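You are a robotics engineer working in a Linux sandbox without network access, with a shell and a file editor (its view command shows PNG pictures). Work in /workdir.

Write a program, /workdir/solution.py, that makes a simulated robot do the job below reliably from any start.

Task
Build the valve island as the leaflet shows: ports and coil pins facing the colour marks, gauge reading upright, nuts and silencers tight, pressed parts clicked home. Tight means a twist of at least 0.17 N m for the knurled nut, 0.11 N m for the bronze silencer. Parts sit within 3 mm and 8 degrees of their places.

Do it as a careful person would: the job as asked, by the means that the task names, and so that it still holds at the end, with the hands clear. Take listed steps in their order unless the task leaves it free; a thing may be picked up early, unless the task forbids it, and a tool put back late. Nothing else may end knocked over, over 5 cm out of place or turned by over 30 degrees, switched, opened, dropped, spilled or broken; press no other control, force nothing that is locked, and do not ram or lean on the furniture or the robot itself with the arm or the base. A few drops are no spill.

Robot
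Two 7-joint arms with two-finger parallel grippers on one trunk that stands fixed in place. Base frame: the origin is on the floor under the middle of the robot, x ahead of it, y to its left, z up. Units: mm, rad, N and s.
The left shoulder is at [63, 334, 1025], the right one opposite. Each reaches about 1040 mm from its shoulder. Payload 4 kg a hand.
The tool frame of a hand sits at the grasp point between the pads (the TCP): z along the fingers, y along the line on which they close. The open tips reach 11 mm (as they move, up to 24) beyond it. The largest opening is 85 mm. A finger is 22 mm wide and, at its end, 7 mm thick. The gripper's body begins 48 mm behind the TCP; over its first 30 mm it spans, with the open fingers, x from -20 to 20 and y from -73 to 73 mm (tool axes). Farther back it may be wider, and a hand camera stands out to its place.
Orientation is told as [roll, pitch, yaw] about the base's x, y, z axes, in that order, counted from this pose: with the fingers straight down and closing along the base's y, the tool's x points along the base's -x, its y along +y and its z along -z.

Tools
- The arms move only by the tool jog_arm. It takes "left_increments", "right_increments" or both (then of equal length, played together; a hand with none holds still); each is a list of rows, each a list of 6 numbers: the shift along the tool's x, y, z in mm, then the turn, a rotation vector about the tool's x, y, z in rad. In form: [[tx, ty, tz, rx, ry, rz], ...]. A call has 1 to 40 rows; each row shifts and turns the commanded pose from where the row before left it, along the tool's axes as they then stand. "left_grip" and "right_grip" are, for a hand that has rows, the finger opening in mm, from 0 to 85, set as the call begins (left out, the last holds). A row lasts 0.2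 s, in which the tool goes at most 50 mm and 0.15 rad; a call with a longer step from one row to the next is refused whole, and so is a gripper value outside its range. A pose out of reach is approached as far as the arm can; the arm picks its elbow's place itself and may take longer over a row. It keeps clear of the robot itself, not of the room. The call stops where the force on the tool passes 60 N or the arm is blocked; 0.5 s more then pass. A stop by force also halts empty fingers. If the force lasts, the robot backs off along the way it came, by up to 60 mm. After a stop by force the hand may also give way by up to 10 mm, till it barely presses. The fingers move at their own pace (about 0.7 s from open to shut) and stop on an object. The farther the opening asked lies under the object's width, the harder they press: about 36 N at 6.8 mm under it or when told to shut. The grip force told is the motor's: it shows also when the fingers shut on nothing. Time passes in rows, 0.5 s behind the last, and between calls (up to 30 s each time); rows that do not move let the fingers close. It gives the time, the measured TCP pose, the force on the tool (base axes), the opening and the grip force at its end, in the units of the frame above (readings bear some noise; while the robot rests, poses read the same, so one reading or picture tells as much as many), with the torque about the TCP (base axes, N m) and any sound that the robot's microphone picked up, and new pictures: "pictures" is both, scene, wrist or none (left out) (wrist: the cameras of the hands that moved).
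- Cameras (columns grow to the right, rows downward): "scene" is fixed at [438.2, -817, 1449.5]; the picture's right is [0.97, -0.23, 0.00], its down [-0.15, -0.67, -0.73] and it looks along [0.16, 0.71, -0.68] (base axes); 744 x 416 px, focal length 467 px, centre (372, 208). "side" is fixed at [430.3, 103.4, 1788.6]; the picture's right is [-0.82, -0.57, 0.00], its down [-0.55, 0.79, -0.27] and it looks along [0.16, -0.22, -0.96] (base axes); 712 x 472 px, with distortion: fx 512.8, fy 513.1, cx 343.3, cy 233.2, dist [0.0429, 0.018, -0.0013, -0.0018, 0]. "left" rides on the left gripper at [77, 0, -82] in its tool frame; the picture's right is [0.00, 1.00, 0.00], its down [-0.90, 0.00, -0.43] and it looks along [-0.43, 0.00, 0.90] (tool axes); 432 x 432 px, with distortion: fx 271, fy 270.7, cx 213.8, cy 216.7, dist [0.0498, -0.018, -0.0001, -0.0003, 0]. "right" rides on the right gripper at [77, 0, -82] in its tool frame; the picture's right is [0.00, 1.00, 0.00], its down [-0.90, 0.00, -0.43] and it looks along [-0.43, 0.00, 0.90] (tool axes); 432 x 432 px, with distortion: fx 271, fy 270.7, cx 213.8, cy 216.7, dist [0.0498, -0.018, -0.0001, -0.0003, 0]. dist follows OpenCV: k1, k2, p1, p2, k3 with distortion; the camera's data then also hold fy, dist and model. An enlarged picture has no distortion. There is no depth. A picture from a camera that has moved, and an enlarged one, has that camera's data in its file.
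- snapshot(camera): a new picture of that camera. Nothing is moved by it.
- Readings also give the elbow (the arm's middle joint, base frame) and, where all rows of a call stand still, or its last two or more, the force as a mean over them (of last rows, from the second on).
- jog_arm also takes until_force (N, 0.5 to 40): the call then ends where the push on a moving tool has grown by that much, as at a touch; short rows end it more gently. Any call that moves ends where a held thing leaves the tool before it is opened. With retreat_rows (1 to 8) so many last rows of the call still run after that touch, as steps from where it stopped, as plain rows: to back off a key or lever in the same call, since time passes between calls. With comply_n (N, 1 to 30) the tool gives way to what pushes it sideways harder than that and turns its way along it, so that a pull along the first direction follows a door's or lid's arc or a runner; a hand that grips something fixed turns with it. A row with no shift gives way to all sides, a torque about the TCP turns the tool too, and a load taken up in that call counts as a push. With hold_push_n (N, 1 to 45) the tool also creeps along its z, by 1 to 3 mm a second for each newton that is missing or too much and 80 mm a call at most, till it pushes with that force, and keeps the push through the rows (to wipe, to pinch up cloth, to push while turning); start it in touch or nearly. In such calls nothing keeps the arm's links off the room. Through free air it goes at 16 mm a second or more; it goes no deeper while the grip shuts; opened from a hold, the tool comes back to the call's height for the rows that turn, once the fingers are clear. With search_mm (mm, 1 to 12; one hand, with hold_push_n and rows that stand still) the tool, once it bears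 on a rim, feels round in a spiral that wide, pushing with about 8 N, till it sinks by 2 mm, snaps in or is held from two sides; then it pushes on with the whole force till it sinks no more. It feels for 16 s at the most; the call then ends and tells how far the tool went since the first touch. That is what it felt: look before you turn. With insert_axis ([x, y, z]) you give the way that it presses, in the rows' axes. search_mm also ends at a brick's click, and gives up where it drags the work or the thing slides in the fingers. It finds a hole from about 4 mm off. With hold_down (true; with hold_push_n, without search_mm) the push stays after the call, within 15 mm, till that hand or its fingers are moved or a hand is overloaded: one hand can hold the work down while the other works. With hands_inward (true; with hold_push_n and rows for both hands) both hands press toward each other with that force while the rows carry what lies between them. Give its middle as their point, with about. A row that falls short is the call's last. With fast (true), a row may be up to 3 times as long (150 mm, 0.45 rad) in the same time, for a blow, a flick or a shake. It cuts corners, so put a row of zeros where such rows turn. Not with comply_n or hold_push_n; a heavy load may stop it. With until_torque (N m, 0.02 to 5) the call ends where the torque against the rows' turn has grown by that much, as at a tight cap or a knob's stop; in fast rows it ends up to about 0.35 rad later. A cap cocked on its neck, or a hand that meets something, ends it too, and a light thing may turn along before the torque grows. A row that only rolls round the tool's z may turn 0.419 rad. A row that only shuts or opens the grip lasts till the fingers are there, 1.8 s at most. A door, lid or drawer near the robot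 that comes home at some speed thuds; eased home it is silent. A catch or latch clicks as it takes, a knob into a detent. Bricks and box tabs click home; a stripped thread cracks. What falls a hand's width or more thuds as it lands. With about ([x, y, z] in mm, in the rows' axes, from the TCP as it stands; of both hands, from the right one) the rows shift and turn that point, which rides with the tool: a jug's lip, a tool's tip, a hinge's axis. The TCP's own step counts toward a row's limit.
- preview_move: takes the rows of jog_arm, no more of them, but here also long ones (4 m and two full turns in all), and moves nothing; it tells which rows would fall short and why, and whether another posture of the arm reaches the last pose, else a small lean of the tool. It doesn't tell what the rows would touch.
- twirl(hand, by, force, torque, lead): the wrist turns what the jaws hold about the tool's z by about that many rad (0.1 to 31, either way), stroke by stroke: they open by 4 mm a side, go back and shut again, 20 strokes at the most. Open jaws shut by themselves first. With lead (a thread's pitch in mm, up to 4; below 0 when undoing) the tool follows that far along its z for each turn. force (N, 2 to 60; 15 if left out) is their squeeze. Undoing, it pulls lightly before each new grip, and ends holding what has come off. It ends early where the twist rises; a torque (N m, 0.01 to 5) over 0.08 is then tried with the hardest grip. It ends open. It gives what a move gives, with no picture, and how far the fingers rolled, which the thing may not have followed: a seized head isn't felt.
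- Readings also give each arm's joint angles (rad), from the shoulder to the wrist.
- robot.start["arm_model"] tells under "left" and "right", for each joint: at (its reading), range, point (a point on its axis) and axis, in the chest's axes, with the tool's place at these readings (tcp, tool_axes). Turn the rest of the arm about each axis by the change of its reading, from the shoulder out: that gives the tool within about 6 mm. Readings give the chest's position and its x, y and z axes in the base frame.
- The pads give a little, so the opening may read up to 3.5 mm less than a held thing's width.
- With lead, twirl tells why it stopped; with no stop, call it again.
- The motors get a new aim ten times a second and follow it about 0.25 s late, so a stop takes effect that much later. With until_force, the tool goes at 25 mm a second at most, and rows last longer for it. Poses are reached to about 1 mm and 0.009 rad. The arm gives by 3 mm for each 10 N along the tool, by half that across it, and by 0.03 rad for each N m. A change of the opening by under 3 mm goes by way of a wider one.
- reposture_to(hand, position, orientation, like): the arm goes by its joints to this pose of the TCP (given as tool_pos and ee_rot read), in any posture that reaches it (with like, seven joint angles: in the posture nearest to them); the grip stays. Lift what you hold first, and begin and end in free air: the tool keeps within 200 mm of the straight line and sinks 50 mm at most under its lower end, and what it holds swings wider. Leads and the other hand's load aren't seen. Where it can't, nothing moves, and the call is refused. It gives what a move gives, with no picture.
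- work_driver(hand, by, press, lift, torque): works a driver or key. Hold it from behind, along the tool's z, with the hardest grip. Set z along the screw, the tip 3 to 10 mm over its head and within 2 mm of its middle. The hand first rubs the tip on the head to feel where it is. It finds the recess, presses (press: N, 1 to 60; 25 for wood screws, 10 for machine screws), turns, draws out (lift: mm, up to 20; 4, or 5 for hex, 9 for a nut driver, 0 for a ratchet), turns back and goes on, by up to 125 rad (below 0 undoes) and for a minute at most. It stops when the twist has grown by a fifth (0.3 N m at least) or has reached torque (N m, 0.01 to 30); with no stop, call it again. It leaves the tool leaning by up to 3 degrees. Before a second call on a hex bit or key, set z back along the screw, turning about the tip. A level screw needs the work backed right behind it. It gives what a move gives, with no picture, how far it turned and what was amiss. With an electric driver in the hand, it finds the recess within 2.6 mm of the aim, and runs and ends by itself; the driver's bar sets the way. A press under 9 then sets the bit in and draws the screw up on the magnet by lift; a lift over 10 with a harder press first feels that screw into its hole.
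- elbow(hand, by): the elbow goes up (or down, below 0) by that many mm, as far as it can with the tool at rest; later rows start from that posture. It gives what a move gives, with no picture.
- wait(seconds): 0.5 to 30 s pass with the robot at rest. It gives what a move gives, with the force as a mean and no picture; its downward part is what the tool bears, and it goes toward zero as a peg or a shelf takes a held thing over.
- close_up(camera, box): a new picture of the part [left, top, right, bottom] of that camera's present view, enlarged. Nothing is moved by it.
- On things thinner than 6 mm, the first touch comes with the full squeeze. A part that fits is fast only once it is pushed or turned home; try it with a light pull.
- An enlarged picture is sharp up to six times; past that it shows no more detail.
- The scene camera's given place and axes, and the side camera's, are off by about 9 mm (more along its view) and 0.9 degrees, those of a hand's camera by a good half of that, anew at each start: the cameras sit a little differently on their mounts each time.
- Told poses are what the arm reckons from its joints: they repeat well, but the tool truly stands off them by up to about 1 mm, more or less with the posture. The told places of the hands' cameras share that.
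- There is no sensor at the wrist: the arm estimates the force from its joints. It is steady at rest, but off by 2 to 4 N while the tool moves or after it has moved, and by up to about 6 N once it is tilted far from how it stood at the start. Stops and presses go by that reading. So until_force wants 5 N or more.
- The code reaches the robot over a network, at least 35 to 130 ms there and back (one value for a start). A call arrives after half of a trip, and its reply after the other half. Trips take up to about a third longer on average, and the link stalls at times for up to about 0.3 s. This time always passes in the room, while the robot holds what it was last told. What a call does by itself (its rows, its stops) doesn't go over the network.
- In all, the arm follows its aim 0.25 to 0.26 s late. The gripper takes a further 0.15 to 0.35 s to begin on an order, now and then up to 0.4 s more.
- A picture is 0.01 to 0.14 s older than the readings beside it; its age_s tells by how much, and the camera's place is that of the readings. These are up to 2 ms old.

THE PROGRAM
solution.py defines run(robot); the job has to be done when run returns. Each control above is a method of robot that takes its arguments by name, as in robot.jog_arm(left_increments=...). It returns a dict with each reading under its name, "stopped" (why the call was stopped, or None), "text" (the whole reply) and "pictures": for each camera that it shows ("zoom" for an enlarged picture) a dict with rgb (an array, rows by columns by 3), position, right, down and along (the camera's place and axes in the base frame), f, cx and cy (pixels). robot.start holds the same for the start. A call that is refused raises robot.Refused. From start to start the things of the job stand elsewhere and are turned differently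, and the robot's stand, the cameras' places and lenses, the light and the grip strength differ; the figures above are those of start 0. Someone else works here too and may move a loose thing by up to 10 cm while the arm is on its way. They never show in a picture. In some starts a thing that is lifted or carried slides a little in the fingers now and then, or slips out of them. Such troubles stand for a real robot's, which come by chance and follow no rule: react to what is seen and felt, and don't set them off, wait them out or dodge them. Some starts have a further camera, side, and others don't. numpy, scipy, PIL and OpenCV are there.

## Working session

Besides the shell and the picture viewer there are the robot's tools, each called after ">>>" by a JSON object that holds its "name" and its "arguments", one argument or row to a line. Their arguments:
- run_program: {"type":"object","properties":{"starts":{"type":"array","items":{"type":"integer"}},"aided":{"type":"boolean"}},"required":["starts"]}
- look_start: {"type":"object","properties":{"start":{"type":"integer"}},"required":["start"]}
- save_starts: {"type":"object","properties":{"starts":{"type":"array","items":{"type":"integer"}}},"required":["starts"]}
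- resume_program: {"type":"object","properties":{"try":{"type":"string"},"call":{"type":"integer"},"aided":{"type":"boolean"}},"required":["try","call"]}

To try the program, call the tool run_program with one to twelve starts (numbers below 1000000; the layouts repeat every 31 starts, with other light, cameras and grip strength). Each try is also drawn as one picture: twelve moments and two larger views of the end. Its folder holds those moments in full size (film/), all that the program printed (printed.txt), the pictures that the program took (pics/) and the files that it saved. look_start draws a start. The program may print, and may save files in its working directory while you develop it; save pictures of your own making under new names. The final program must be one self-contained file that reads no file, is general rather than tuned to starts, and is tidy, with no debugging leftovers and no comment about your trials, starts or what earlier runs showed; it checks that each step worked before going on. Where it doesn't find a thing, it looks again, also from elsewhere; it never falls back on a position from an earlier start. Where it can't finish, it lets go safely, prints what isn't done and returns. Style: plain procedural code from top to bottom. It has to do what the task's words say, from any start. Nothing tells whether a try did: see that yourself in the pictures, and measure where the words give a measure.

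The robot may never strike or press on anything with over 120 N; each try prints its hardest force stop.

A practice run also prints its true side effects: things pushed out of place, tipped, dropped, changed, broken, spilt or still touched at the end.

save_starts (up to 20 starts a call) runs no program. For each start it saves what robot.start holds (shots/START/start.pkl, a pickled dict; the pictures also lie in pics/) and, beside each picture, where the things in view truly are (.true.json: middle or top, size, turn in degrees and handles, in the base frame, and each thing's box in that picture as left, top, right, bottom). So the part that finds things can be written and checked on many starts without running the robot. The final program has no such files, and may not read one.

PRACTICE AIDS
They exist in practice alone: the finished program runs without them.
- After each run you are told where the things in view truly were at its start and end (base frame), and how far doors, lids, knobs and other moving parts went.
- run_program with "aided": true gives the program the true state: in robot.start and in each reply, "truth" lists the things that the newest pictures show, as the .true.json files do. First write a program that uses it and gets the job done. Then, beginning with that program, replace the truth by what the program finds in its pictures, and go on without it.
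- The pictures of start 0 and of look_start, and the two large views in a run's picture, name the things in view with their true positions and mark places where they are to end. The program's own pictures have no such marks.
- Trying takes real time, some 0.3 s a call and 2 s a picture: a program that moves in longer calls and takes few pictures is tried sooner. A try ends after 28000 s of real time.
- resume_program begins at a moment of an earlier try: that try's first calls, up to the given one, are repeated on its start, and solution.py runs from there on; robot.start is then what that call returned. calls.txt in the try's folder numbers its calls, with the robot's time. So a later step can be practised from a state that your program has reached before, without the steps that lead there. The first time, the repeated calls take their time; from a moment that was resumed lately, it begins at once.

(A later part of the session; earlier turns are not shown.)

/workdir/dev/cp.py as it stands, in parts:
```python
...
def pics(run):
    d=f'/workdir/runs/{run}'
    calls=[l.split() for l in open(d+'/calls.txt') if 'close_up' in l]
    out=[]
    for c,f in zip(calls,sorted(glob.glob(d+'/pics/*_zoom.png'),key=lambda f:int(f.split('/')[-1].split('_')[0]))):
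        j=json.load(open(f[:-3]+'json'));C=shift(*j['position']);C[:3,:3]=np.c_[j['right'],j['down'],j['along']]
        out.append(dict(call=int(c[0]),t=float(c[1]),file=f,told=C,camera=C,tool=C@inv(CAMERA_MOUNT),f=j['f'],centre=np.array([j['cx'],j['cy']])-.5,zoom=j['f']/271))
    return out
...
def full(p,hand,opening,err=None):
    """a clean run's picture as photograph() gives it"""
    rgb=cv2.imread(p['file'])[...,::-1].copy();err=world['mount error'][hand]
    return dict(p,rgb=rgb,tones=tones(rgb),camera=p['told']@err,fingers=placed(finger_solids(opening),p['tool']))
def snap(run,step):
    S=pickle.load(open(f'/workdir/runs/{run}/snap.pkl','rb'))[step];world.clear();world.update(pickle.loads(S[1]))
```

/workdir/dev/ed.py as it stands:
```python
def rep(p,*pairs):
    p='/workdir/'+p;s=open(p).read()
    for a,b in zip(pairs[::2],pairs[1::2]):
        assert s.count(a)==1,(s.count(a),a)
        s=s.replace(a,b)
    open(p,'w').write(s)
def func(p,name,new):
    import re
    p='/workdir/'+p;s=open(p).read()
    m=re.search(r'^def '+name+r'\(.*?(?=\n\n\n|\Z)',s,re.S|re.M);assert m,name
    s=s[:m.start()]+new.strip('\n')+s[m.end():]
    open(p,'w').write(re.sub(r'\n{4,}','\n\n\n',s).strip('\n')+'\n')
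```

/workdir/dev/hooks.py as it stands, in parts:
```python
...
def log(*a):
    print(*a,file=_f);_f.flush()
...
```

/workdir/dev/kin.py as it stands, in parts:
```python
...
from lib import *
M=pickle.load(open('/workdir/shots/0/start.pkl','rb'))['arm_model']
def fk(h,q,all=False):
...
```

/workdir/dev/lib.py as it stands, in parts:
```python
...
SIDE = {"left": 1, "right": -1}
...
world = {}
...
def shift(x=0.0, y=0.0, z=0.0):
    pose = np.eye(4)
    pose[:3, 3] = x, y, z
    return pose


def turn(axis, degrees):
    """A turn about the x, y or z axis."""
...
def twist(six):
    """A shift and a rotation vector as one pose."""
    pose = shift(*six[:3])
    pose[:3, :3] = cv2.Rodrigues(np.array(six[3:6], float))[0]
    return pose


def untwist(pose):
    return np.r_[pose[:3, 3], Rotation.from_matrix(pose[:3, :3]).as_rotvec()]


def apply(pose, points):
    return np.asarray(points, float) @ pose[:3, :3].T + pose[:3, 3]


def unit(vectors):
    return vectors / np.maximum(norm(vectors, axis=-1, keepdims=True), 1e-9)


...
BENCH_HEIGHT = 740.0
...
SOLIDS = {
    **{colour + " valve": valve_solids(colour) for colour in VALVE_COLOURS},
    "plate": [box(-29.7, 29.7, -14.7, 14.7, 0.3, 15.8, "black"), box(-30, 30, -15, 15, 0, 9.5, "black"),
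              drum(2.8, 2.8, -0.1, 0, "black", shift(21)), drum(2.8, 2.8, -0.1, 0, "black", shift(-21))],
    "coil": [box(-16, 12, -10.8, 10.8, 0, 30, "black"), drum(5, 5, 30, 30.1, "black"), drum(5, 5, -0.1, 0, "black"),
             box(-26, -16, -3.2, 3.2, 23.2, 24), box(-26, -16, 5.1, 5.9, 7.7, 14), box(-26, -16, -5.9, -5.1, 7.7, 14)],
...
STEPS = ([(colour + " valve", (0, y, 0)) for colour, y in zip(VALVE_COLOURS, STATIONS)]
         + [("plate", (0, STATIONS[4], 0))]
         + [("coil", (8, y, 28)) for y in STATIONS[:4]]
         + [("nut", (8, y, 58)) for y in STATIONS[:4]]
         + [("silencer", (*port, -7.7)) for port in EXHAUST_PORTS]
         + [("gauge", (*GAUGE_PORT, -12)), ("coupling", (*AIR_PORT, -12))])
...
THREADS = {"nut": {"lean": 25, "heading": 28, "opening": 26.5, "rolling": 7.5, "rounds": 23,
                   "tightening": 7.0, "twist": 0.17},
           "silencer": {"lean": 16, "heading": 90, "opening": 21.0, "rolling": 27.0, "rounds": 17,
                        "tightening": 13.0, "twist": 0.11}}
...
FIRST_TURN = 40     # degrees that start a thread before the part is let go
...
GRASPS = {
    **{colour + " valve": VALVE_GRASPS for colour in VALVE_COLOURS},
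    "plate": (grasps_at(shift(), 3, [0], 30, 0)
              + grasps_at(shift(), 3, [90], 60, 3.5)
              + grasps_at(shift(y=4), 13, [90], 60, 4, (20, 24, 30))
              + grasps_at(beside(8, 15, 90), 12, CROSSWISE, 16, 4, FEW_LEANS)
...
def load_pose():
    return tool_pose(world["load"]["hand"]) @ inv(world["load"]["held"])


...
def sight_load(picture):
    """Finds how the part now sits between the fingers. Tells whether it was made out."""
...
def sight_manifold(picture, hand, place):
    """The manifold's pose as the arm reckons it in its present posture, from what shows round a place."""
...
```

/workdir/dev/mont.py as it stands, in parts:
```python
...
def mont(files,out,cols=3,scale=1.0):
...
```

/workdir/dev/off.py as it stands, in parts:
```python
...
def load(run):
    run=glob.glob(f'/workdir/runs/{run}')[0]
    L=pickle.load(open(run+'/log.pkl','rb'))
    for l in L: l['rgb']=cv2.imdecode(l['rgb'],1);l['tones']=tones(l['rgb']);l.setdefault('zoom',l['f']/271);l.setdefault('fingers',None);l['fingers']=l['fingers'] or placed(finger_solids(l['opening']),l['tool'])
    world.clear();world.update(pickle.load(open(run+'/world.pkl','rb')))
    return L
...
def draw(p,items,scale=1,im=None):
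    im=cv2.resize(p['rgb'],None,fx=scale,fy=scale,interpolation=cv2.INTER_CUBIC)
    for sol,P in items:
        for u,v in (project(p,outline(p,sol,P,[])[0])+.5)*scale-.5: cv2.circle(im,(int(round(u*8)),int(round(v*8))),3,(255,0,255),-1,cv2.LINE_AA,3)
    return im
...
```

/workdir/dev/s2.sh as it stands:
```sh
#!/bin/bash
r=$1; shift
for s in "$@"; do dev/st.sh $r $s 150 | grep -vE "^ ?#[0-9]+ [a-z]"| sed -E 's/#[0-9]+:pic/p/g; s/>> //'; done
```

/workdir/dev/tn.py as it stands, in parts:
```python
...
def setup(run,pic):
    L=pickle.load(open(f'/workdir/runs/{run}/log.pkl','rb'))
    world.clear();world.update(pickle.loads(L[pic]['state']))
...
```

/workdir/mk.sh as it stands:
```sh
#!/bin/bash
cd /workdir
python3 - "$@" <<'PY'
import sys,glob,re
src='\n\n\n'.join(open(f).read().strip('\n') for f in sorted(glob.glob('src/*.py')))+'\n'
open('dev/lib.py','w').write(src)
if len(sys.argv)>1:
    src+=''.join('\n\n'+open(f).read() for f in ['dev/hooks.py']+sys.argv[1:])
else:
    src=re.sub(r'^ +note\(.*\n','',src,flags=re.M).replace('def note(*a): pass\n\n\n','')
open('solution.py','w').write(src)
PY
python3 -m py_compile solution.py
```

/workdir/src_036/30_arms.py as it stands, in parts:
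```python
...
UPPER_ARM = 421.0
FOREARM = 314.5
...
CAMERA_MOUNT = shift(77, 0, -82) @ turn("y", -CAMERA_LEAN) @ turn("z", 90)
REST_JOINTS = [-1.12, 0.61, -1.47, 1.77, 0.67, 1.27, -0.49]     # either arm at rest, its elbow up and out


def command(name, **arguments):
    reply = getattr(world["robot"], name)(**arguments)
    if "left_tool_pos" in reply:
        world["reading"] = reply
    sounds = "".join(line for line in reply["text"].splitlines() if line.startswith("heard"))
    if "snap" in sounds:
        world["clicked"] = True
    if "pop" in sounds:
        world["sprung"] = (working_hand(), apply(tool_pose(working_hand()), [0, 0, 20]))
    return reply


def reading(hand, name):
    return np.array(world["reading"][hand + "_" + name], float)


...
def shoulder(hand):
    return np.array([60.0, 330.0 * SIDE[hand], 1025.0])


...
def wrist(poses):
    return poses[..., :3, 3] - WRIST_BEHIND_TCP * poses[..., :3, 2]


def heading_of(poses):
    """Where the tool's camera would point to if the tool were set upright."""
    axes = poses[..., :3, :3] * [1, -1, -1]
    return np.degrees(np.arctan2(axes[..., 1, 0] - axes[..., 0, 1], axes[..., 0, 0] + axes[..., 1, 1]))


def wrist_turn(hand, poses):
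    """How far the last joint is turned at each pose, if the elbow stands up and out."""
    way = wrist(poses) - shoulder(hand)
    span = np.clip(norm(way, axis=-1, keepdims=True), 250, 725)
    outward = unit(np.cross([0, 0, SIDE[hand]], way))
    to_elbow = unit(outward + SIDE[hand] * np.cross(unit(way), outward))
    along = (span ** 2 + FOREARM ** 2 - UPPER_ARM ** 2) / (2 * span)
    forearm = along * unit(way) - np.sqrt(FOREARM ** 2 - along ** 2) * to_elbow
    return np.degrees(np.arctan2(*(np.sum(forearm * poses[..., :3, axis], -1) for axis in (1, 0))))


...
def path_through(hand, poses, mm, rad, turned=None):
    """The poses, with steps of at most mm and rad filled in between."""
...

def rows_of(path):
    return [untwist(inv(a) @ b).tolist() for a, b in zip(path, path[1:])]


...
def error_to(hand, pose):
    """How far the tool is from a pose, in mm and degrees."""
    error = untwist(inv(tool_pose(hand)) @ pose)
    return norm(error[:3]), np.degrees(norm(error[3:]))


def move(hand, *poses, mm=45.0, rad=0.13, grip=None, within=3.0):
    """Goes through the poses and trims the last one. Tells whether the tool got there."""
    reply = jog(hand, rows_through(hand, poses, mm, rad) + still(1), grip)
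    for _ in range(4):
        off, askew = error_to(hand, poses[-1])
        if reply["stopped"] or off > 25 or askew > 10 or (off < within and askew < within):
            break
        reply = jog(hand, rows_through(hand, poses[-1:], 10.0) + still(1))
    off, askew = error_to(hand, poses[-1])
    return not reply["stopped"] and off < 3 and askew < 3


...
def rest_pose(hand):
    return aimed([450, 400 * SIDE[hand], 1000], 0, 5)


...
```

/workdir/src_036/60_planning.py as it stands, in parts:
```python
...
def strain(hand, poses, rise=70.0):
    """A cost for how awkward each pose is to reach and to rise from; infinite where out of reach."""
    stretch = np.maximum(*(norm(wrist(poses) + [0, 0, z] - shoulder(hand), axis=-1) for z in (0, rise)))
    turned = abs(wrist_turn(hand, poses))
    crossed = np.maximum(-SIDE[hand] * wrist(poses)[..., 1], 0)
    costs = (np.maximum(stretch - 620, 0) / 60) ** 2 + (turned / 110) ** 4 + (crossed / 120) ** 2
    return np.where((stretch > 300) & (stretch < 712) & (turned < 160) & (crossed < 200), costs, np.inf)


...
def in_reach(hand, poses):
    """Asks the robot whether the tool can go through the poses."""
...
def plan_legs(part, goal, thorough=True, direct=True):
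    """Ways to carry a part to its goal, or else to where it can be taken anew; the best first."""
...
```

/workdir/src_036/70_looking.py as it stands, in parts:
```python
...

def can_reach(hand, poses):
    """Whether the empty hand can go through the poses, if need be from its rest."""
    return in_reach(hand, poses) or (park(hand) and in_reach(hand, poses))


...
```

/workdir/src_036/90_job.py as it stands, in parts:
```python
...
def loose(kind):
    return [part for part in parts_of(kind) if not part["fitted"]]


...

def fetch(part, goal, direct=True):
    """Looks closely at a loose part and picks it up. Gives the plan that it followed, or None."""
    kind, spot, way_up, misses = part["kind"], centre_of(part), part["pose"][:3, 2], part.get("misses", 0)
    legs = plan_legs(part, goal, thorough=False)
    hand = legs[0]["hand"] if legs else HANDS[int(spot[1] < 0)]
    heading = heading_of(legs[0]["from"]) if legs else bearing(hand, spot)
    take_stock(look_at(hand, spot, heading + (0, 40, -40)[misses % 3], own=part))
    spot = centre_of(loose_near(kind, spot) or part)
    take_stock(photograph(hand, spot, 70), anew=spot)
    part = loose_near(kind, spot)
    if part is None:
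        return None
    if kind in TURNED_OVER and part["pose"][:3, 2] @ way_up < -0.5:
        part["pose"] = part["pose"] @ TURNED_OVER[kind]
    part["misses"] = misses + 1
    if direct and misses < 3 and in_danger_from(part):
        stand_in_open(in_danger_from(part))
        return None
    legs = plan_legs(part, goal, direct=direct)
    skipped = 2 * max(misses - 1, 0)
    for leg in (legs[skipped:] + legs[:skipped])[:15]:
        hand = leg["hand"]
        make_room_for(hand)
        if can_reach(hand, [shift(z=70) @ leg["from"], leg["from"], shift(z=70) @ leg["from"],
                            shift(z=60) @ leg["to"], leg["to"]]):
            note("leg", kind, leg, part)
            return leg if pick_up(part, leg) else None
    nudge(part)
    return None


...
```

View /workdir/pics/m.png

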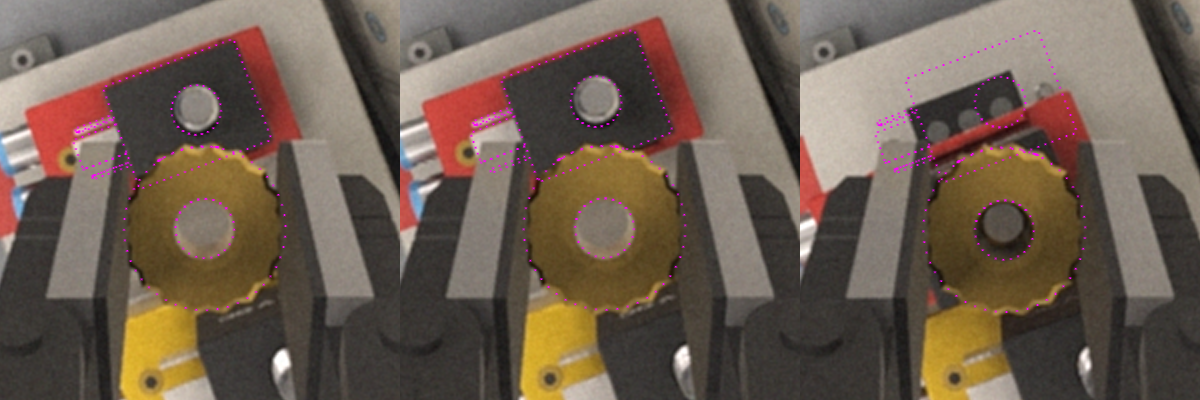

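```bash
cd /workdir && for f in runs/0{19,28,29,34,37}_*/log.txt; do awk -v f=${f:5:14} '/in hand/{k=$4;ih=$0} />> above/{a=$0} /lead_in\/feel_way/{match($0,/F \[[^]]*\]/);F=substr($0,RSTART,RLENGTH)} />> touch/{t=$0} /search_mm/{match($0,/\[.[a-z].*/);m=substr($0,RSTART,95)} />> search/{print f,k,t,F,$0,m} />> pull/{print "   ",$0}' $f; done | sed 's/  */ /g; s/ -\?0\. / /g; s/>> //g' | cut -c1-250; cat > solution.py <<'E'
def run(robot):
    print("\n".join(l for l in robot.start["text"].split("\n") if not l.startswith(("left","chest")))[:1500])
E
```

```text
019_start17/lo nut touch [ 0.22 -0.46 11.62 -0.01 0. ] F [-2.0, 1.3, -0.4] search [ 0.92 -0.32 6.55 -0.01 -0.02 ] ['the left tool went since the first touch: [-0.3, 0.1, -0.1]', 'stopped in row 3 (left hand): 
019_start17/lo silencer touch [ 0.56 1.17 8.05 0.01 -0. ] F [0.5, 0.0, -0.7] search [0.42 0.98 7.72 0. ] ['the right tool went since the first touch: [0.2, 0.2, -0.2]', 'stopped in row 3 (right hand):
019_start17/lo silencer touch [ 0.59 1. 7.77 -0. ] F [0.5, -1.1, 0.4] search [ 1. 1.23 7.54 0.01 -0.02 0.01] ['the right tool went since the first touch: [-0.4, -0.3, -0.3]', 'stopped in row 3 (right hand
019_start17/lo silencer touch [ 0.12 0.78 7.08 0. ] F [1.4, 0.0, -1.4] search [ 0.41 1.19 6.86 0.02 -0.01 0.01] ['the right tool went since the first touch: [-0.3, -0.3, -0.3]', 'stopped in row 3 (right hand
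019_start17/lo gauge touch [ 0.59 -0.31 13.06 -0. -0.01] F [0.3, -0.2, -1.6] search [-1.19 1.43 -0.98 -0.01 -0.01 -0.01] ['the right tool went since the first touch: [-2.1, 1.9, -14.0]', 'heard: snap', 'stopped in ro
019_start19/lo silencer touch [ 0.07 -0.82 7.9 0. ] F [-1.0, 1.0, 1.1] search [-0.49 -0.02 7.04 0.02 0.01 -0.04] ['the right tool went since the first touch: [-0.8, -0.2, -1.1]']
019_start21/lo silencer touch [-0.11 -0.21 7.35 0.01 -0. ] F [-0.4, -0.7, -0.8] search [ 0.06 -0.19 7.35 0.01 -0.04] ['the right tool went since the first touch: [-0.7, -0.2, -0.1]', 'stopped in row 3 (right hand
019_start22/lo gauge touch [-0.1 -0.18 11.8 0. ] F [4.3, -0.3, 1.2] search [ 0.41 -0.41 -0.01 -0.01 ] ['the right tool went since the first touch: [0.3, 0.2, -0.7]', 'heard: snap', 'stopped in row 
019_start23/lo yellow touch [ 0.18 -0.57 4.81 -0.01 0. ] F [-2.2, 1.5, 0.4] search [-0.18 -0.03 0.34 0.01 ] ['the left tool went since the first touch: [-0.2, 0.2, -0.6]', 'heard: snap', 'stopped in row 
019_start23/lo nut touch [ 1.48 1.02 13.16 -0. ] F [-0.3, -0.4, 0.6] search [ 0.14 0.2 6.6 0.01 -0.01 -0.04] ['the right tool went since the first touch: [-0.3, -0.1, -0.5]']
019_start25/lo blue touch [ 0.16 0.91 6.84 0. -0.01] F [2.3, -0.2, 1.1] search [-0.45 0.65 0.61 0.01 0.01 -0.01] ['the right tool went since the first touch: [-0.6, -0.3, -0.9]', 'heard: snap', 'stopped in ro
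028_start101/l blue touch [-0.1 0.59 4.96 0. ] F [-2.1, -0.4, -0.1] search [-0.44 0.29 -0.32 0. ] ['the right tool went since the first touch: [-0.3, -0.4, -0.9]', 'heard: snap', 'stopped in ro
028_start101/l plate touch [ 0.32 -0.01 4.92 0. ] F [-1.6, -0.7, 1.4] search [-0. -0.43 -0.16 -0. ] ['the right tool went since the first touch: [-0.5, 0.0, -0.9]', 'heard: snap', 'stopped in row
028_start101/l gauge touch [-0.01 0.65 13.07 -0.01 0.01 ] F [0.1, 0.4, 2.9] search [ 1.3 -0.97 -1.2 -0.01 ] ['the right tool went since the first touch: [0.5, -1.5, -14.2]', 'heard: snap', 'stopped in ro
028_start105/l silencer touch [-0.21 0.34 9.79 -0. ] F [1.4, -1.1, 1.4] search [ 0.04 0.38 9.67 0.01 -0.02 ] ['the right tool went since the first touch: [-0.5, -0.2, -0.2]', 'stopped in row 3 (right hand
 pull 8.9 0.2
028_start109/l silencer touch [ 0.33 -0.99 7.14 0.01 0. ] F [-1.8, -0.7, 0.1] search [ 0.01 -1.02 6.91 0.01 -0.03] ['the right tool went since the first touch: [-0.8, -0.3, -0.1]', 'stopped in row 3 (right hand
 pull 0.5 -17.6
028_start110/l nut touch [ 0.12 -0.09 11.17 0. ] F [1.7, 0.6, -0.4] search [-0.52 1.33 6.06 0.01 0.01 ] ['the left tool went since the first touch: [-0.6, 1.1, -4.8]', 'stopped in row 3 (left hand): 
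028_start110/l gauge touch [ 0.42 0.33 12.9 0. ] F [1.2, -0.6, 2.2] search [-1.36 1.23 -1.21 0. ] ['the right tool went since the first touch: [-1.8, 1.1, -13.9]', 'heard: snap', 'stopped in ro
028_start112/l silencer touch [ 0.03 -0.5 7.17 0. ] F [0.5, -1.7, -0.3] search [-0.06 -0.13 6.66 0.02 0.01 -0.05] ['the right tool went since the first touch: [-1.1, -0.2, -0.9]']
028_start115/l silencer touch [ 1.2 1.99 13.86 0.01 -0.01 ] F [2.7, -1.3, -0.5] search [ 1.74 2.25 13.62 0.02 -0.02 ] ['the right tool went since the first touch: [-0.4, -0.2, -0.2]', 'stopped in row 3 (right hand
 pull 9.7 -4.0
028_start115/l silencer touch [-0. 0.23 9.21 -0. ] F [3.0, 0.0, -0.3] search [ 0.69 0.76 8.87 0.01 -0.02 0.01] ['the right tool went since the first touch: [-0.4, -0.2, -0.4]', 'stopped in row 3 (right hand
 pull 8.8 -2.6
028_start115/l silencer touch [ 0.04 1.03 9.06 -0. ] F [1.0, 0.8, -1.0] search [ 0.58 1.16 8.91 0.01 -0.02 0.01] ['the right tool went since the first touch: [-0.4, -0.1, -0.2]', 'stopped in row 3 (right hand
 pull 8.7 -0.1
028_start118/l nut touch [ 0.81 0.88 12.65 -0. ] F [4.1, -1.3, 0.5] search [-0.07 -0.46 7.46 -0. ] ['the left tool went since the first touch: [-0.9, -1.1, -5.0]', 'stopped in row 3 (left hand):
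028_start98/lo nut touch [ 0.76 -0.62 10.93 -0. 0.01] F [0.1, 0.3, -0.1] search [ 0.86 -0.76 10.55 -0.02 -0.02 -0.01] ['the left tool went since the first touch: [-0.3, 0.4, -0.4]', 'stopped in row 3 (left hand): 
 pull 8.8 0.5
028_start98/lo nut touch [ 0.53 -0.44 10.68 -0.01 ] F [0.1, 0.3, 0.8] search [ 0.61 -0.33 10.35 -0. ] ['the left tool went since the first touch: [0.2, -0.1, -0.2]', 'stopped in row 3 (left hand): 
 pull 8.1 -0.3
028_start98/lo nut touch [ 0.56 -0.48 10.19 -0.01 0. ] F [-1.2, 1.5, -1.3] search [ 0.63 -0.51 10.08 -0.01 -0.01 ] ['the left tool went since the first touch: [-0.4, 0.1, -0.2]', 'stopped in row 3 (left hand): 
 pull 9.2 0.4
029_start131/l gauge touch [ 0.03 0.06 12.56 -0. ] F [-0.8, -2.2, -1.3] search [ 0.17 -0.39 0.37 -0.01 -0. ] ['the right tool went since the first touch: [-0.2, -0.1, -0.9]', 'heard: snap', 'stopped in ro
029_start138/l blue touch [ 2.79 0.11 5.67 -0.01 ] F [2.6, -1.6, -1.5] search [ 1.15 -0.56 0.12 -0.03 ] ['the left tool went since the first touch: [-3.5, -0.3, -4.8]', 'heard: snap', 'stopped in row
029_start139/l coupling touch [ 0.57 0.85 13.45 -0. ] F [-0.5, 0.1, 0.5] search [1.7 4.49 5.19 0.01 0.01 ] ['the right tool went since the first touch: [1.7, 3.4, -8.4]', 'stopped in row 3 (right hand):
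029_start144/l nut touch [ 0.08 0.02 11.46 0. ] F [-0.6, -1.7, 1.7] search [-0.15 -0.56 7.08 -0. 0.01] ['the left tool went since the first touch: [-0.5, -1.6, -5.0]', 'stopped in row 3 (left hand):
029_start145/l silencer touch [ -0.5 7.35 0.01 0. ] F [1.1, 0.1, -1.3] search [ 0.19 -0.98 6.26 0.03 0. ] ['the right tool went since the first touch: [0.4, -1.0, -1.3]']
034_start163/l gauge touch [-0.18 0.22 12.93 -0.01 0. ] F [-0.8, 0.7, 0.3] search [ 1.65 -1.62 -1.4 -0.01 -0.01 ] ['the right tool went since the first touch: [1.2, -1.4, -14.1]', 'heard: snap', 'stopped in ro
034_start170/l blue touch [-0.22 -0.13 4.82 0. ] F [-0.4, 0.0, -2.6] search [-0.74 0.17 0.5 0.01 ] ['the left tool went since the first touch: [-0.4, 0.3, -0.8]', 'heard: snap', 'stopped in row 
034_start174/l silencer touch [ 0.2 -0.91 8.59 0. -0.01] F [1.9, -0.6, 2.7] search [ 0.33 -0.42 7.98 0.03 -0.06] ['the right tool went since the first touch: [-1.1, -0.4, -1.2]']
 pull 0.3 -8.8
```

>>> {"name": "resume_program", "arguments": {
  "try": "036_start1003",
  "call": 270
}}

```text
start 1003: the program ran to its end; ended at 509 s after 0 calls; force stops 0; side effects: vm nut3 is still touched; picture: runs/040_start1003/film.png
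truly, at the start (base frame, mm): solenoid coil middle [583.0, 86.0, 755.0], turned 58.0 degrees; solenoid coil middle [608.0, 157.0, 755.0], turned -62.0 degrees; solenoid coil middle [462.0, 174.0, 755.0], turned 171.0 degrees; solenoid coil middle [668.0, 167.0, 755.0], turned 42.0 degrees; red valve middle [535.0, 270.0, 775.0], turned -104.0 degrees; knurled nut middle [557.0, -324.0, 747.0], turned 165.0 degrees; yellow valve middle [723.0, 308.0, 775.0], turned -127.0 degrees; knurled nut middle [570.0, -271.0, 747.0], turned -10.0 degrees; green valve middle [756.0, 230.0, 775.0], turned 89.0 degrees; knurled nut middle [698.0, -527.0, 747.0], turned -18.0 degrees; blue valve middle [501.0, 353.0, 775.0], turned 162.0 degrees; knurled nut middle [787.0, -502.0, 747.0], turned 116.0 degrees; blanking plate middle [481.0, -110.0, 748.0], turned -139.0 degrees; bronze silencer middle [455.0, -178.0, 762.0], turned 123.0 degrees; bronze silencer middle [454.0, -334.0, 762.0], turned 99.0 degrees; air coupling middle [694.0, -322.0, 766.0], turned 150.0 degrees
truly, at the end (base frame, mm): solenoid coil middle [669.0, -26.0, 819.0], turned -90.0 degrees; solenoid coil middle [670.0, 28.0, 819.0], turned -90.0 degrees; solenoid coil middle [670.0, 82.0, 819.0], turned -90.0 degrees; solenoid coil middle [669.0, -80.0, 819.0], turned -90.0 degrees; red valve middle [664.0, 82.0, 811.0], turned -90.0 degrees; knurled nut middle [557.0, -324.0, 747.0], turned 165.0 degrees; yellow valve middle [664.0, 28.0, 811.0], turned -90.0 degrees; knurled nut middle [570.0, -271.0, 747.0], turned -10.0 degrees; green valve middle [664.0, -26.0, 811.0], turned -90.0 degrees; knurled nut middle [698.0, -527.0, 747.0], turned -18.0 degrees; blue valve middle [664.0, -80.0, 811.0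], turned -90.0 degrees; knurled nut middle [676.0, 82.0, 849.0], turned -178.0 degrees; blanking plate middle [668.0, -134.0, 784.0], turned 90.0 degrees; bronze silencer middle [455.0, -178.0, 762.0], turned 123.0 degrees; bronze silencer middle [454.0, -334.0, 762.0], turned 99.0 degrees; air coupling middle [694.0, -322.0, 766.0], turned 150.0 degrees
clock: 509.4
right_tool_pos: [673.3, 75.0, 870.9]
right_ee_rot: [0.011, 0.536, -1.918]
right_contact_force: [0.6, 5.8, 7.7]
right_mean force: [0.51, -0.73, 6.2]
right_moment: [-0.04, -0.24, -0.1]
right_width: 23.1
right_finger_force: 40.7
right_joint angles: [0.0, 1.225, -1.225, 1.105, 0.983, 0.913, 0.255]
right_elbow: [454.0, -338.9, 1173.0]
right joints allow a turn about the tool's z of: [4.363, -2.967]
the right tool went since the first touch: [-0.3, -0.3, -0.5]
```

```bash
cd /workdir && ./mk.sh dev/none.py; cat runs/0{19,28,29,34,37}_*/log.txt | grep -a search_mm | grep -a -o 'stopped in row.*' | sed 's/(.* hand)//' | cut -c1-130 | sort | uniq -c; ./dev/s2.sh 028_start98 12 | grep -E 'LEG|in hand|touch' | cut -c1-110;./dev/s2.sh 028_start115 13 14 | grep -E 'LEG|in hand|touch' | cut -c1-110; ./dev/s2.sh 028_start105 13 14 | grep -E 'LEG|in hand|touch' | cut -c1-110
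cat > /tmp/t.py <<'E'
import sys;sys.path.insert(0,'/workdir/dev')
from cp import *
lib.note=print;lib.tool_pose=lambda h:p["tool"]
def lean(g): return np.degrees(np.arcsin(g['tool'][0,2]))
L=load('037_start1003');snap('037_start1003',9)
X=[inv(l['told'])@l['tool'] for l in L if l['hand']=='right'][0]
P={p['call']:dict(p,tool=p['told']@X) for p in pics('036_start1003')}
g=min((g for g in GRASPS['nut'] if g['cost']<2 and abs(lean(g)-30)<1),key=lambda g:g['cost'])
for d in (-1,-.5,.5):
    world['load']=dict(hand='right',kind='nut',grasp=g,held=turn('z',70)@g['tool']@shift(d))
    p=full(P[267],'right',23.1);sight_load(p)
L=load('037_start48279');snap('037_start48279',14)
X=[inv(l['told'])@l['tool'] for l in L if l['hand']=='right'][0]
P={p['call']:dict(p,tool=p['told']@X) for p in pics('036_start48279')}
g=min((g for g in GRASPS['silencer'] if abs(g['axes'][2,2])<.1 and g['width']==20 and abs(abs(lean(g))-50)<1 and g['tool'][2,2]<0 and g['tool'][2,0]>0),key=lambda g:g['cost'])
world['load']=dict(hand='right',kind='silencer',grasp=g,held=g['tool'])
ims=[]
for c in (646,652,658):
    p=full(P[c],'right',19);a=draw(p,[(SOLIDS['silencer'],load_pose())],2)[250:650,230:630];sight_load(p);pose=load_pose();print(pose[:3,3],pose[:3,2]);m=sight_manifold(p,"right",np.array(STEPS[14][1]))
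    ims+=[a]*(c==646)+[draw(p,[(SOLIDS['silencer'],pose)],2)[250:650,230:630]]
mont(ims,'/workdir/pics/m.png',4)
E
python3 /tmp/t.py
```

```text
     29 stopped in row 3 : it sank and bears again, or is held from two sides; the commanded pose is now the measured one']
p104 p105 LEG nut left c14.2 w24 o38/38 -100/50>60/-40 STAGE [ 519.19 -111.18 755.1 ] tilt180 score0.59
p107 in hand nut 0.67 [ 1.68 0.14 -0.13] [0.02 0.07 0.01]
p108 p109 LEG nut left c3.5 w24 o38/38 -121/-40>-40/50 [560.7 227.99 751.9 ] tilt90 score0.58
p111 p112 p113 LEG nut left c14.9 w24 o38/38 75/0>-0/-0 STAGE [746.03 226.71 751.9 ] tilt90 score0.62
p115 in hand nut 0.79 [-0.05 -0.38 -0.2 ] [-0.02 0.2 -0.03]
p116 p117 LEG nut left c3.6 w24 o38/38 -180/-40>-40/50 [566.46 217.98 751.9 ] tilt90 score0.48
p119 in hand nut 0.8 [ 0.04 -0.49 0.09] [-0.02 0.03 -0.06]
touch [ 0.12 0.12 7.85 -0. -0.01 0. ]
p95 p96 LEG silencer right c0.0 w20 o34/34 40/20>60/20 [ 472.67 -386.06 740. ] tilt0 score0.62
p98 in hand silencer 0.71 [ -2.81 0.74 -10.31] [ 0.18 3.11 -0. ]
touch [ 1.2 1.99 13.86 0.01 -0.01 0. ]
p99 in hand silencer 0.81 [-1.06 0.34 -5.1 ] [ 0.16 2.94 -0.01]
touch [-0. 0.23 9.21 -0. -0. -0. ]
p100 in hand silencer 0.77 [ 0.68 -0.05 -0.07] [0.05 2. 0.01]
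touch [ 0.04 1.03 9.06 0. -0. 0. ]
p101 in hand silencer 0.71 [-0.48 0.08 -0.24] [ 0.05 0.47 -0.01]
p102 p103 LEG silencer right c0.0 w20 o34/34 60/20>60/20 [ 519.91 -220.02 740. ] tilt0 score0.56
p105 in hand silencer 0.7 [ 0.3 0.52 -0.11] [-0.05 0.1 0. ]
touch [ 0.59 -0.17 5.36 0. -0. 0. ]
p107 p108 LEG silencer right c0.1 w20 o34/34 70/20>70/20 [ 701.66 -322.21 740. ] tilt0 score0.63
p110 in hand silencer 0.8 [ 0.01 1.02 -0.09] [-0.04 -0.05 0.03]
touch [-0.23 0.42 5.09 0. 0. -0.01]
p98 p99 LEG silencer right c0.4 w20 o34/34 50/30>40/30 [ 581.39 -226.02 740. ] tilt0 score0.55
p101 in hand silencer 0.76 [1.21 0.08 4.87] [-0.12 1.71 0.02]
touch [-0.21 0.34 9.79 0. -0. -0. ]
p102 in hand silencer 0.8 [ 0.38 -0.12 -4.84] [-0. 0.6 -0.03]
touch [ 0.19 -0.03 5.07 0. -0. -0. ]
p104 p105 LEG silencer right c0.1 w20 o34/34 50/20>40/20 [659.2 -97.11 740. ] tilt0 score0.57
p107 in hand silencer 0.65 [ 0.13 -0.32 -0.06] [0.14 0.03 0.05]
touch [-0.19 -0.27 4.52 -0. 0. 0. ]
in hand nut 0.7032833744764334 [0.22 0.34 0.11] [ 0.01 -0.05  0.01]
in hand nut 0.774802275329044 [0.93 0.44 4.6 ] [-0.   -0.26  0.02]
in hand nut 0.7780722459300712 [1.77 0.43 4.66] [-0.01 -0.19  0.02]Traceback (most recent call last):
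  File "/tmp/t.py", line 15, in <module>
    g=min((g for g in GRASPS['silencer'] if abs(g['axes'][2,2])<.1 and g['width']==20 and abs(abs(lean(g))-50)<1 and g['tool'][2,2]<0 and g['tool'][2,0]>0),key=lambda g:g['cost'])
ValueError: min() iterable argument is empty
```

View /workdir/pics/m.png

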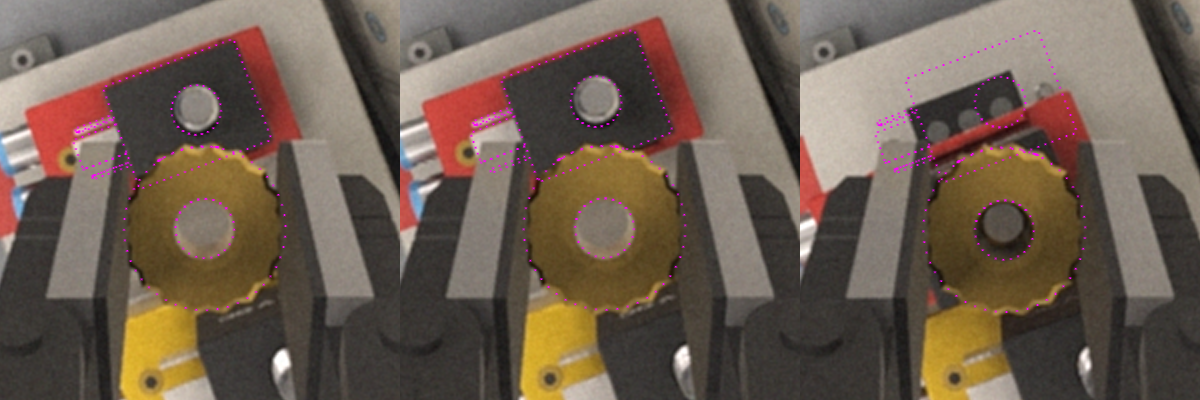

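```bash
cd /workdir && python3 - <<'E'
import sys;sys.path.insert(0,'dev')
from ed import *
import pickle
s=pickle.load(open('shots/0/start.pkl','rb'));print([k for k in s if 'chest' in k],s['chest axes'],s['arm_model']['left'].keys())
rep('src/30_arms.py','''its elbow up and out
''','''its elbow up and out
# The least and most for each joint that keep it off its stops, the elbow up and out, and the wrist bent.
EASY_JOINTS = np.array([[-2.8, 0.3, -2.2, 0.3, -2.7, 0.45, -2.7], [2.8, 1.6, -0.3, 2.4, 2.7, 1.9, 2.7]])
''','''        world["clicked"] = True
''','''        world["clicked"] = True
        world.pop("sprung", None)
''')
func('src/30_arms.py','wrist_turn','''
def forearm(hand, poses):
    """The forearm's direction in the tool's frame at each pose, if the elbow stands up and out."""
    way = wrist(poses) - shoulder(hand)
    span = np.clip(norm(way, axis=-1, keepdims=True), 250, 725)
    outward = unit(np.cross([0, 0, SIDE[hand]], way))
    to_elbow = unit(outward + SIDE[hand] * np.cross(unit(way), outward))
    along = (span ** 2 + FOREARM ** 2 - UPPER_ARM ** 2) / (2 * span * FOREARM)
    direction = along * unit(way) - np.sqrt(1 - along ** 2) * to_elbow
    return [np.sum(direction * poses[..., :3, axis], -1) for axis in range(3)]


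def wrist_turn(hand, poses):
    """How far the last joint is turned at each pose."""
    x, y, _ = forearm(hand, poses)
    return np.degrees(np.arctan2(y, x))
''')
rep('src/30_arms.py','''def rows_of(path):
''','''def arm_at(hand, joints):
    """The tool's pose at these joint angles, and how it shifts (in m) and turns with each of them."""
    model = world["robot"].start["arm_model"][hand]
    link, points, axes = shift(*world["reading"]["chest position"]), [], []
    for point, axis, angle in zip(np.array(model["point"]), np.array(model["axis"]), joints - model["at"]):
        points.append(apply(link, point))
        axes.append(link[:3, :3] @ axis)
        link = link @ twist(np.r_[point, angle * axis]) @ shift(*-point)
    pose = link @ shift(*model["tcp"])
    pose[:3, :3] = link[:3, :3] @ np.transpose(model["tool_axes"])
    return pose, np.c_[np.cross(axes, pose[:3, 3] - points) / 1000, axes].T


def contortion(hand, joints, poses):
    """A cost for how far the joints, moving as little as they can, leave their easy range along the poses."""
    course = [np.array(joints)]
    start, turned = arm_at(hand, course[0])[0], -SIDE[hand] * np.degrees(joints[6])
    for aim in path_through(hand, [start, *poses], 30.0, 0.1, turned):
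        pose, rates = arm_at(hand, course[-1])
        miss = np.r_[(aim[:3, 3] - pose[:3, 3]) / 1000, untwist(aim @ inv(pose))[3:]]
        course.append(course[-1] + rates.T @ np.linalg.solve(rates @ rates.T + 4e-4 * np.eye(6), miss))
    excess = abs(course - np.clip(course, *EASY_JOINTS)).max(0)
    return min(np.sum((excess / 0.12) ** 2), 40.0)


def rows_of(path):
''','''        if reply["stopped"] or off > 25 or askew > 10 or (off < within and askew < within):
''','''        blocked = reply["stopped"] or norm(reading(hand, "contact_force")) > 20
        if blocked or off > 25 or askew > 10 or (off < within and askew < within):
''')
rep('src/60_planning.py','''    costs = (np.maximum(stretch - 620, 0) / 60) ** 2 + (turned / 110) ** 4 + (crossed / 120) ** 2
''','''    straight = np.maximum(forearm(hand, poses)[2] - 0.82, 0)
    costs = (np.maximum(stretch - 620, 0) / 60) ** 2 + (turned / 110) ** 4 + (crossed / 120) ** 2 + (straight * 14) ** 2
''')
func('src/70_looking.py','park','''
def reposture(hand, pose, joints):
    """Takes the arm by its joints to a pose and a posture. Tells whether it found a way."""
    try:
        command("reposture_to", hand=hand, position=pose[:3, 3].tolist(), like=list(joints),
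                orientation=Rotation.from_matrix((pose @ turn("y", 180))[:3, :3]).as_euler("xyz").tolist())
    except world["robot"].Refused:
        return False
    return True


def unwind(hand):
    """Brings the arm to its resting posture: at once, or else in stages that keep the hand high and off the wall."""
    if reposture(hand, rest_pose(hand), REST_JOINTS):
        return
    joints, shares = reading(hand, "joint angles"), np.linspace(0.1, 1, 10)[:, None]
    courses = [joints + shares * (REST_JOINTS - joints) + np.sin(np.pi * shares) * [swing, rise, 0, fold, 0, 0, 0]
               for swing in (-0.4, 0, 0.4) for rise in (-0.5, -0.25, 0) for fold in (-0.3, 0, 0.3)]

    def clearance(course):
        poses = np.array([arm_at(hand, stage)[0] for stage in course])
        x, y, z = np.vstack([poses[:, :3, 3], wrist(poses)]).T
        return min(z.min() - BENCH_HEIGHT - 100, world["manifold"][hand][0, 3] - x.max(), (SIDE[hand] * y).min())

    course = max(courses, key=clearance)
    if clearance(course) < 0 or not all(reposture(hand, arm_at(hand, stage)[0], stage.tolist()) for stage in course):
        raise RuntimeError(f"the {hand} arm could not be unwound")


def park(hand):
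    """Takes a hand to its rest and unwinds its arm there. Tells whether anything had to move."""
    away = error_to(hand, rest_pose(hand))[0] > 20
    if away:
        (travel if "terrain" in world else move)(hand, rest_pose(hand))
    wound = abs(reading(hand, "joint angles") - REST_JOINTS).max() > 0.25
    if wound:
        unwind(hand)
    return away or wound
''')
func('src/70_looking.py','can_reach','''
def least_contortion(hand, poses):
    """The cost of the easier way through the poses, and whether that is by way of the arm's rest."""
    direct = contortion(hand, reading(hand, "joint angles"), poses)
    return (direct, False) if direct < 1.5 else min((direct, False), (contortion(hand, REST_JOINTS, poses) + 1.5, True))


def can_reach(hand, poses):
    """Whether the empty hand can go through the poses, if need be from its rest."""
    if least_contortion(hand, poses)[1]:
        park(hand)
    return in_reach(hand, poses) or (park(hand) and in_reach(hand, poses))
''')
rep('src/90_job.py','''def fetch(part, goal, direct=True):
''','''def course_of(leg, kind):
    """The poses that the tool goes through in one leg."""
    poses = [shift(z=70) @ leg["from"], leg["from"], shift(z=70) @ leg["from"], shift(z=60) @ leg["to"], leg["to"]]
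    if leg["last"] and kind in THREADS:
        poses.append(leg["end"] @ turn("z", -FIRST_TURN) @ inv(leg["end"]) @ leg["to"])
    return poses


def easiest_first(legs, kind):
    """The legs in order once the arm's contortion is counted in."""
    ranked = []
    for leg in legs:
        if sum(cost < leg["cost"] for cost, _ in ranked) < 15:
            ranked.append((leg["cost"] + least_contortion(leg["hand"], course_of(leg, kind))[0], leg))
    return [leg for _, leg in sorted(ranked, key=lambda item: item[0])]


def fetch(part, goal, direct=True):
''','''    legs = plan_legs(part, goal, direct=direct)
''','''    legs = easiest_first(plan_legs(part, goal, direct=direct), kind)
''','''        if can_reach(hand, [shift(z=70) @ leg["from"], leg["from"], shift(z=70) @ leg["from"],
                            shift(z=60) @ leg["to"], leg["to"]]):
''','''        if can_reach(hand, course_of(leg, kind)):
''')
E
./mk.sh dev/none.py
cat > dev/tc.py <<'E'
"""replan logged steep legs with contortion"""
import sys,re,types;sys.path.insert(0,'/workdir/dev')
from tn import *
ST=pickle.load(open('/workdir/shots/0/start.pkl','rb'))
def hl(T): h=heading_of(T);return f"{h:.0f}/{np.degrees(np.arcsin((turn('z',-h)@T)[0,2])):.0f}"
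def rest():
    world['robot']=types.SimpleNamespace(start=ST);world['arms']=ST['arm_model'];world['reading']={**ST,'left_joint angles':REST_JOINTS,'right_joint angles':REST_JOINTS}
def job(a):
    run,pic,kind,step,old,pos=a;setup(run,pic);rest()
    part=min(loose(kind),key=lambda p:norm(p['pose'][:3,3]-pos));goal=world['bench']@shift(*STEPS[step][1])
    legs=plan_legs(part,goal);t=time.time();E=easiest_first(legs,kind);t=time.time()-t
    f=lambda l:f"{l['hand'][0]} c{l['cost']:.1f}+{contortion(l['hand'],REST_JOINTS,course_of(l,kind)):.1f} {hl(l['from'])}>{hl(l['to'])}{'' if l['last'] else ' S'}"
    return f"{run[9:]} {kind[-8:]} | {old} | "+(f"{f(legs[0])} | {f(E[0])} {t:.1f}s" if legs else 'none')
if __name__=='__main__':
    J=[]
    for f in sorted(glob.glob('/workdir/runs/0[23][4789]_*/log.txt')):
        if f.split('/')[-2][:3] not in ('028','029','034','037'): continue
        step=0
        for l in open(f):
            if m:=re.search(r'close_up pic(\d+)',l): pic=int(m[1])
            if m:=re.match(r'== STEP (\d+)',l): step=int(m[1])
            if (m:=re.match(r'>> LEG (.*?) ((left|right) c[\d.]+) w\d+ o\S+ (\S+/(-?\d+)>\S+/(-?\d+)) .*?\[(.*?)\]',l)) and max(abs(int(m[5])),abs(int(m[6])))>=50 and m[1]==STEPS[step][0]:
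                J.append((f.split('/')[-2],pic+1,m[1],step,m[2][0]+' '+m[4],np.array(m[7].split(),float)))
    from multiprocessing import Pool
    for r in Pool(6).map(job,J): print(r)
E
nproc; OMP_NUM_THREADS=1 python3 dev/tc.py
```

```text
['chest position', 'chest axes'] [[1.0, 0.0, 0.0], [0.0, 1.0, 0.0], [0.0, 0.0, 1.0]] dict_keys(['at', 'range', 'point', 'axis', 'slides', 'tcp', 'tool_axes'])
2
101 silencer | r -180/-40>80/50 | r c5.1+0.2 -180/-40>30/50 | r c5.1+0.2 -180/-40>30/50 4.5s
101 coupling | r 169/-40>50/50 | r c3.8+0.0 169/-40>70/50 | r c3.8+0.0 169/-40>70/50 3.5s
109 silencer | r -178/-29>110/60 | r c14.7+21.2 -178/-29>40/60 | l c17.4+1.0 -178/-29>-0/60 7.3s
110 coil | l 148/-40>-60/50 | l c20.7+13.6 -32/60>180/-30 S | l c22.7+0.2 148/-40>-90/50 S 18.2s
112 ue valve | l 16/-30>-60/60 | l c16.0+40.0 16/-30>-60/60 S | l c16.6+2.1 16/-30>-120/60 S 13.3s
112 coil | l -107/60>-30/-30 | l c26.8+2.4 -107/60>-30/-30 S | l c28.8+0.1 -107/40>90/-50 S 5.7s
112 coil | l -120/-40>-0/50 | l c7.8+0.0 -120/-40>-0/50 | l c7.8+0.0 -120/-40>-0/50 3.5s
112 silencer | r 180/-40>100/50 | r c5.6+8.7 180/-40>30/50 | r c5.6+8.7 180/-40>30/50 1.7s
112 gauge | r -66/-3>90/50 | r c10.6+0.7 -69/-4>105/50 S | r c11.1+0.0 -61/-12>105/40 S 12.5s
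98 nut | l -100/50>60/-40 | l c15.3+1.2 -110/50>60/-40 S | l c15.3+1.2 -110/50>60/-40 S 17.1s
98 nut | l -121/-40>-40/50 | l c4.6+0.0 -121/-40>10/50 | l c4.6+0.0 -121/-40>10/50 2.8s
98 nut | l -180/-40>-40/50 | l c4.6+0.0 -180/-40>10/50 | l c4.6+0.0 -180/-40>10/50 1.7s
127 ue valve | l 0/-40>-0/50 | l c6.0+0.0 0/-40>-0/50 | l c6.0+0.0 0/-40>-0/50 3.4s
131 coupling | r 30/50>50/50 | r c3.5+0.0 30/40>70/40 | r c3.5+0.0 30/40>70/40 3.8s
134 silencer | r -142/-29>110/60 | r c16.7+40.0 -142/-29>50/60 S | r c16.8+4.9 -142/-29>110/60 S 2.8s
134 silencer | r 60/40>170/-50 | r c9.1+3.6 60/40>170/-50 | r c9.1+3.6 60/40>170/-50 15.6s
138 coupling | r 46/50>90/10 | r c16.6+0.5 46/50>30/0 S | r c16.6+0.5 46/50>30/0 S 2.3s
139 coupling | r 180/-18>-120/-50 | r c5.1+0.0 180/-18>150/-50 | r c5.1+0.0 180/-18>150/-50 2.9s
145 silencer | r 176/-40>110/50 | r c5.2+0.8 176/-40>40/50 | r c5.2+0.8 176/-40>40/50 5.5s
157 nut | r -103/-30>50/60 | r c14.9+0.0 17/30>150/-40 S | r c14.9+0.0 17/30>150/-40 S 2.0s
157 nut | r -92/-30>100/60 | r c16.7+0.0 34/30>150/-40 S | r c16.7+0.0 34/30>150/-40 S 2.0s
157 nut | l 118/-40>-50/50 | l c6.7+2.2 114/-39>10/50 | r c7.1+0.0 118/-40>40/50 3.1s
163 silencer | r 60/-40>80/50 | r c6.6+0.1 60/-40>30/50 | r c6.6+0.1 60/-40>30/50 1.2s
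163 coupling | r 169/-40>50/50 | r c3.8+0.0 169/-40>70/50 | r c3.8+0.0 169/-40>70/50 3.5s
165 nut | r 131/-39>90/50 | r c6.3+0.0 131/-39>30/50 | r c6.3+0.0 131/-39>30/50 0.6s
169 coupling | r 37/50>90/-40 | r c28.5+0.3 37/50>90/-40 S | r c28.5+0.3 37/50>90/-40 S 0.9s
169 coupling | r 173/-29>70/60 | r c5.3+1.9 173/-29>70/60 | r c6.0+0.0 179/-39>70/50 3.5s
170 coupling | r 180/-18>-120/-50 | r c5.1+0.0 180/-18>150/-50 | r c5.1+0.0 180/-18>150/-50 2.7s
174 coil | l 59/-40>-90/50 | l c19.0+40.0 59/-40>-30/50 S | l c21.1+0.2 59/-40>-90/50 S 20.0s
174 silencer | r 179/-40>100/50 | r c5.6+8.5 179/-40>30/50 | r c5.6+8.5 179/-40>30/50 1.0s
177 nut | l -90/50>60/-40 | l c15.3+0.9 -110/50>60/-40 S | l c15.3+0.9 -110/50>60/-40 S 5.6s
177 nut | l -120/-40>-50/50 | l c4.7+0.0 -120/-40>-0/50 | l c4.7+0.0 -120/-40>-0/50 1.0s
29 coil | l 110/-40>-30/50 | l c19.8+40.0 110/-40>-30/50 S | l c21.6+0.5 -70/50>-150/-40 S 11.5s
29 coil | l -71/60>-150/-30 | l c18.0+5.9 -71/60>-120/-30 S | l c18.6+1.2 -71/50>-150/-40 S 6.2s
48279 nut | l -70/50>-120/-40 | l c16.0+4.5 -40/50>-120/-40 S | r c19.0+0.3 -180/-40>60/50 S 6.0s
48279 nut | l 61/-40>-30/50 | l c4.8+3.2 61/-40>10/50 | l c6.2+0.0 61/-50>-0/40 0.4s
654320 coupling | r -14/-40>70/50 | r c4.0+0.1 -14/-40>80/50 | r c4.0+0.1 -14/-40>80/50 2.5s
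```

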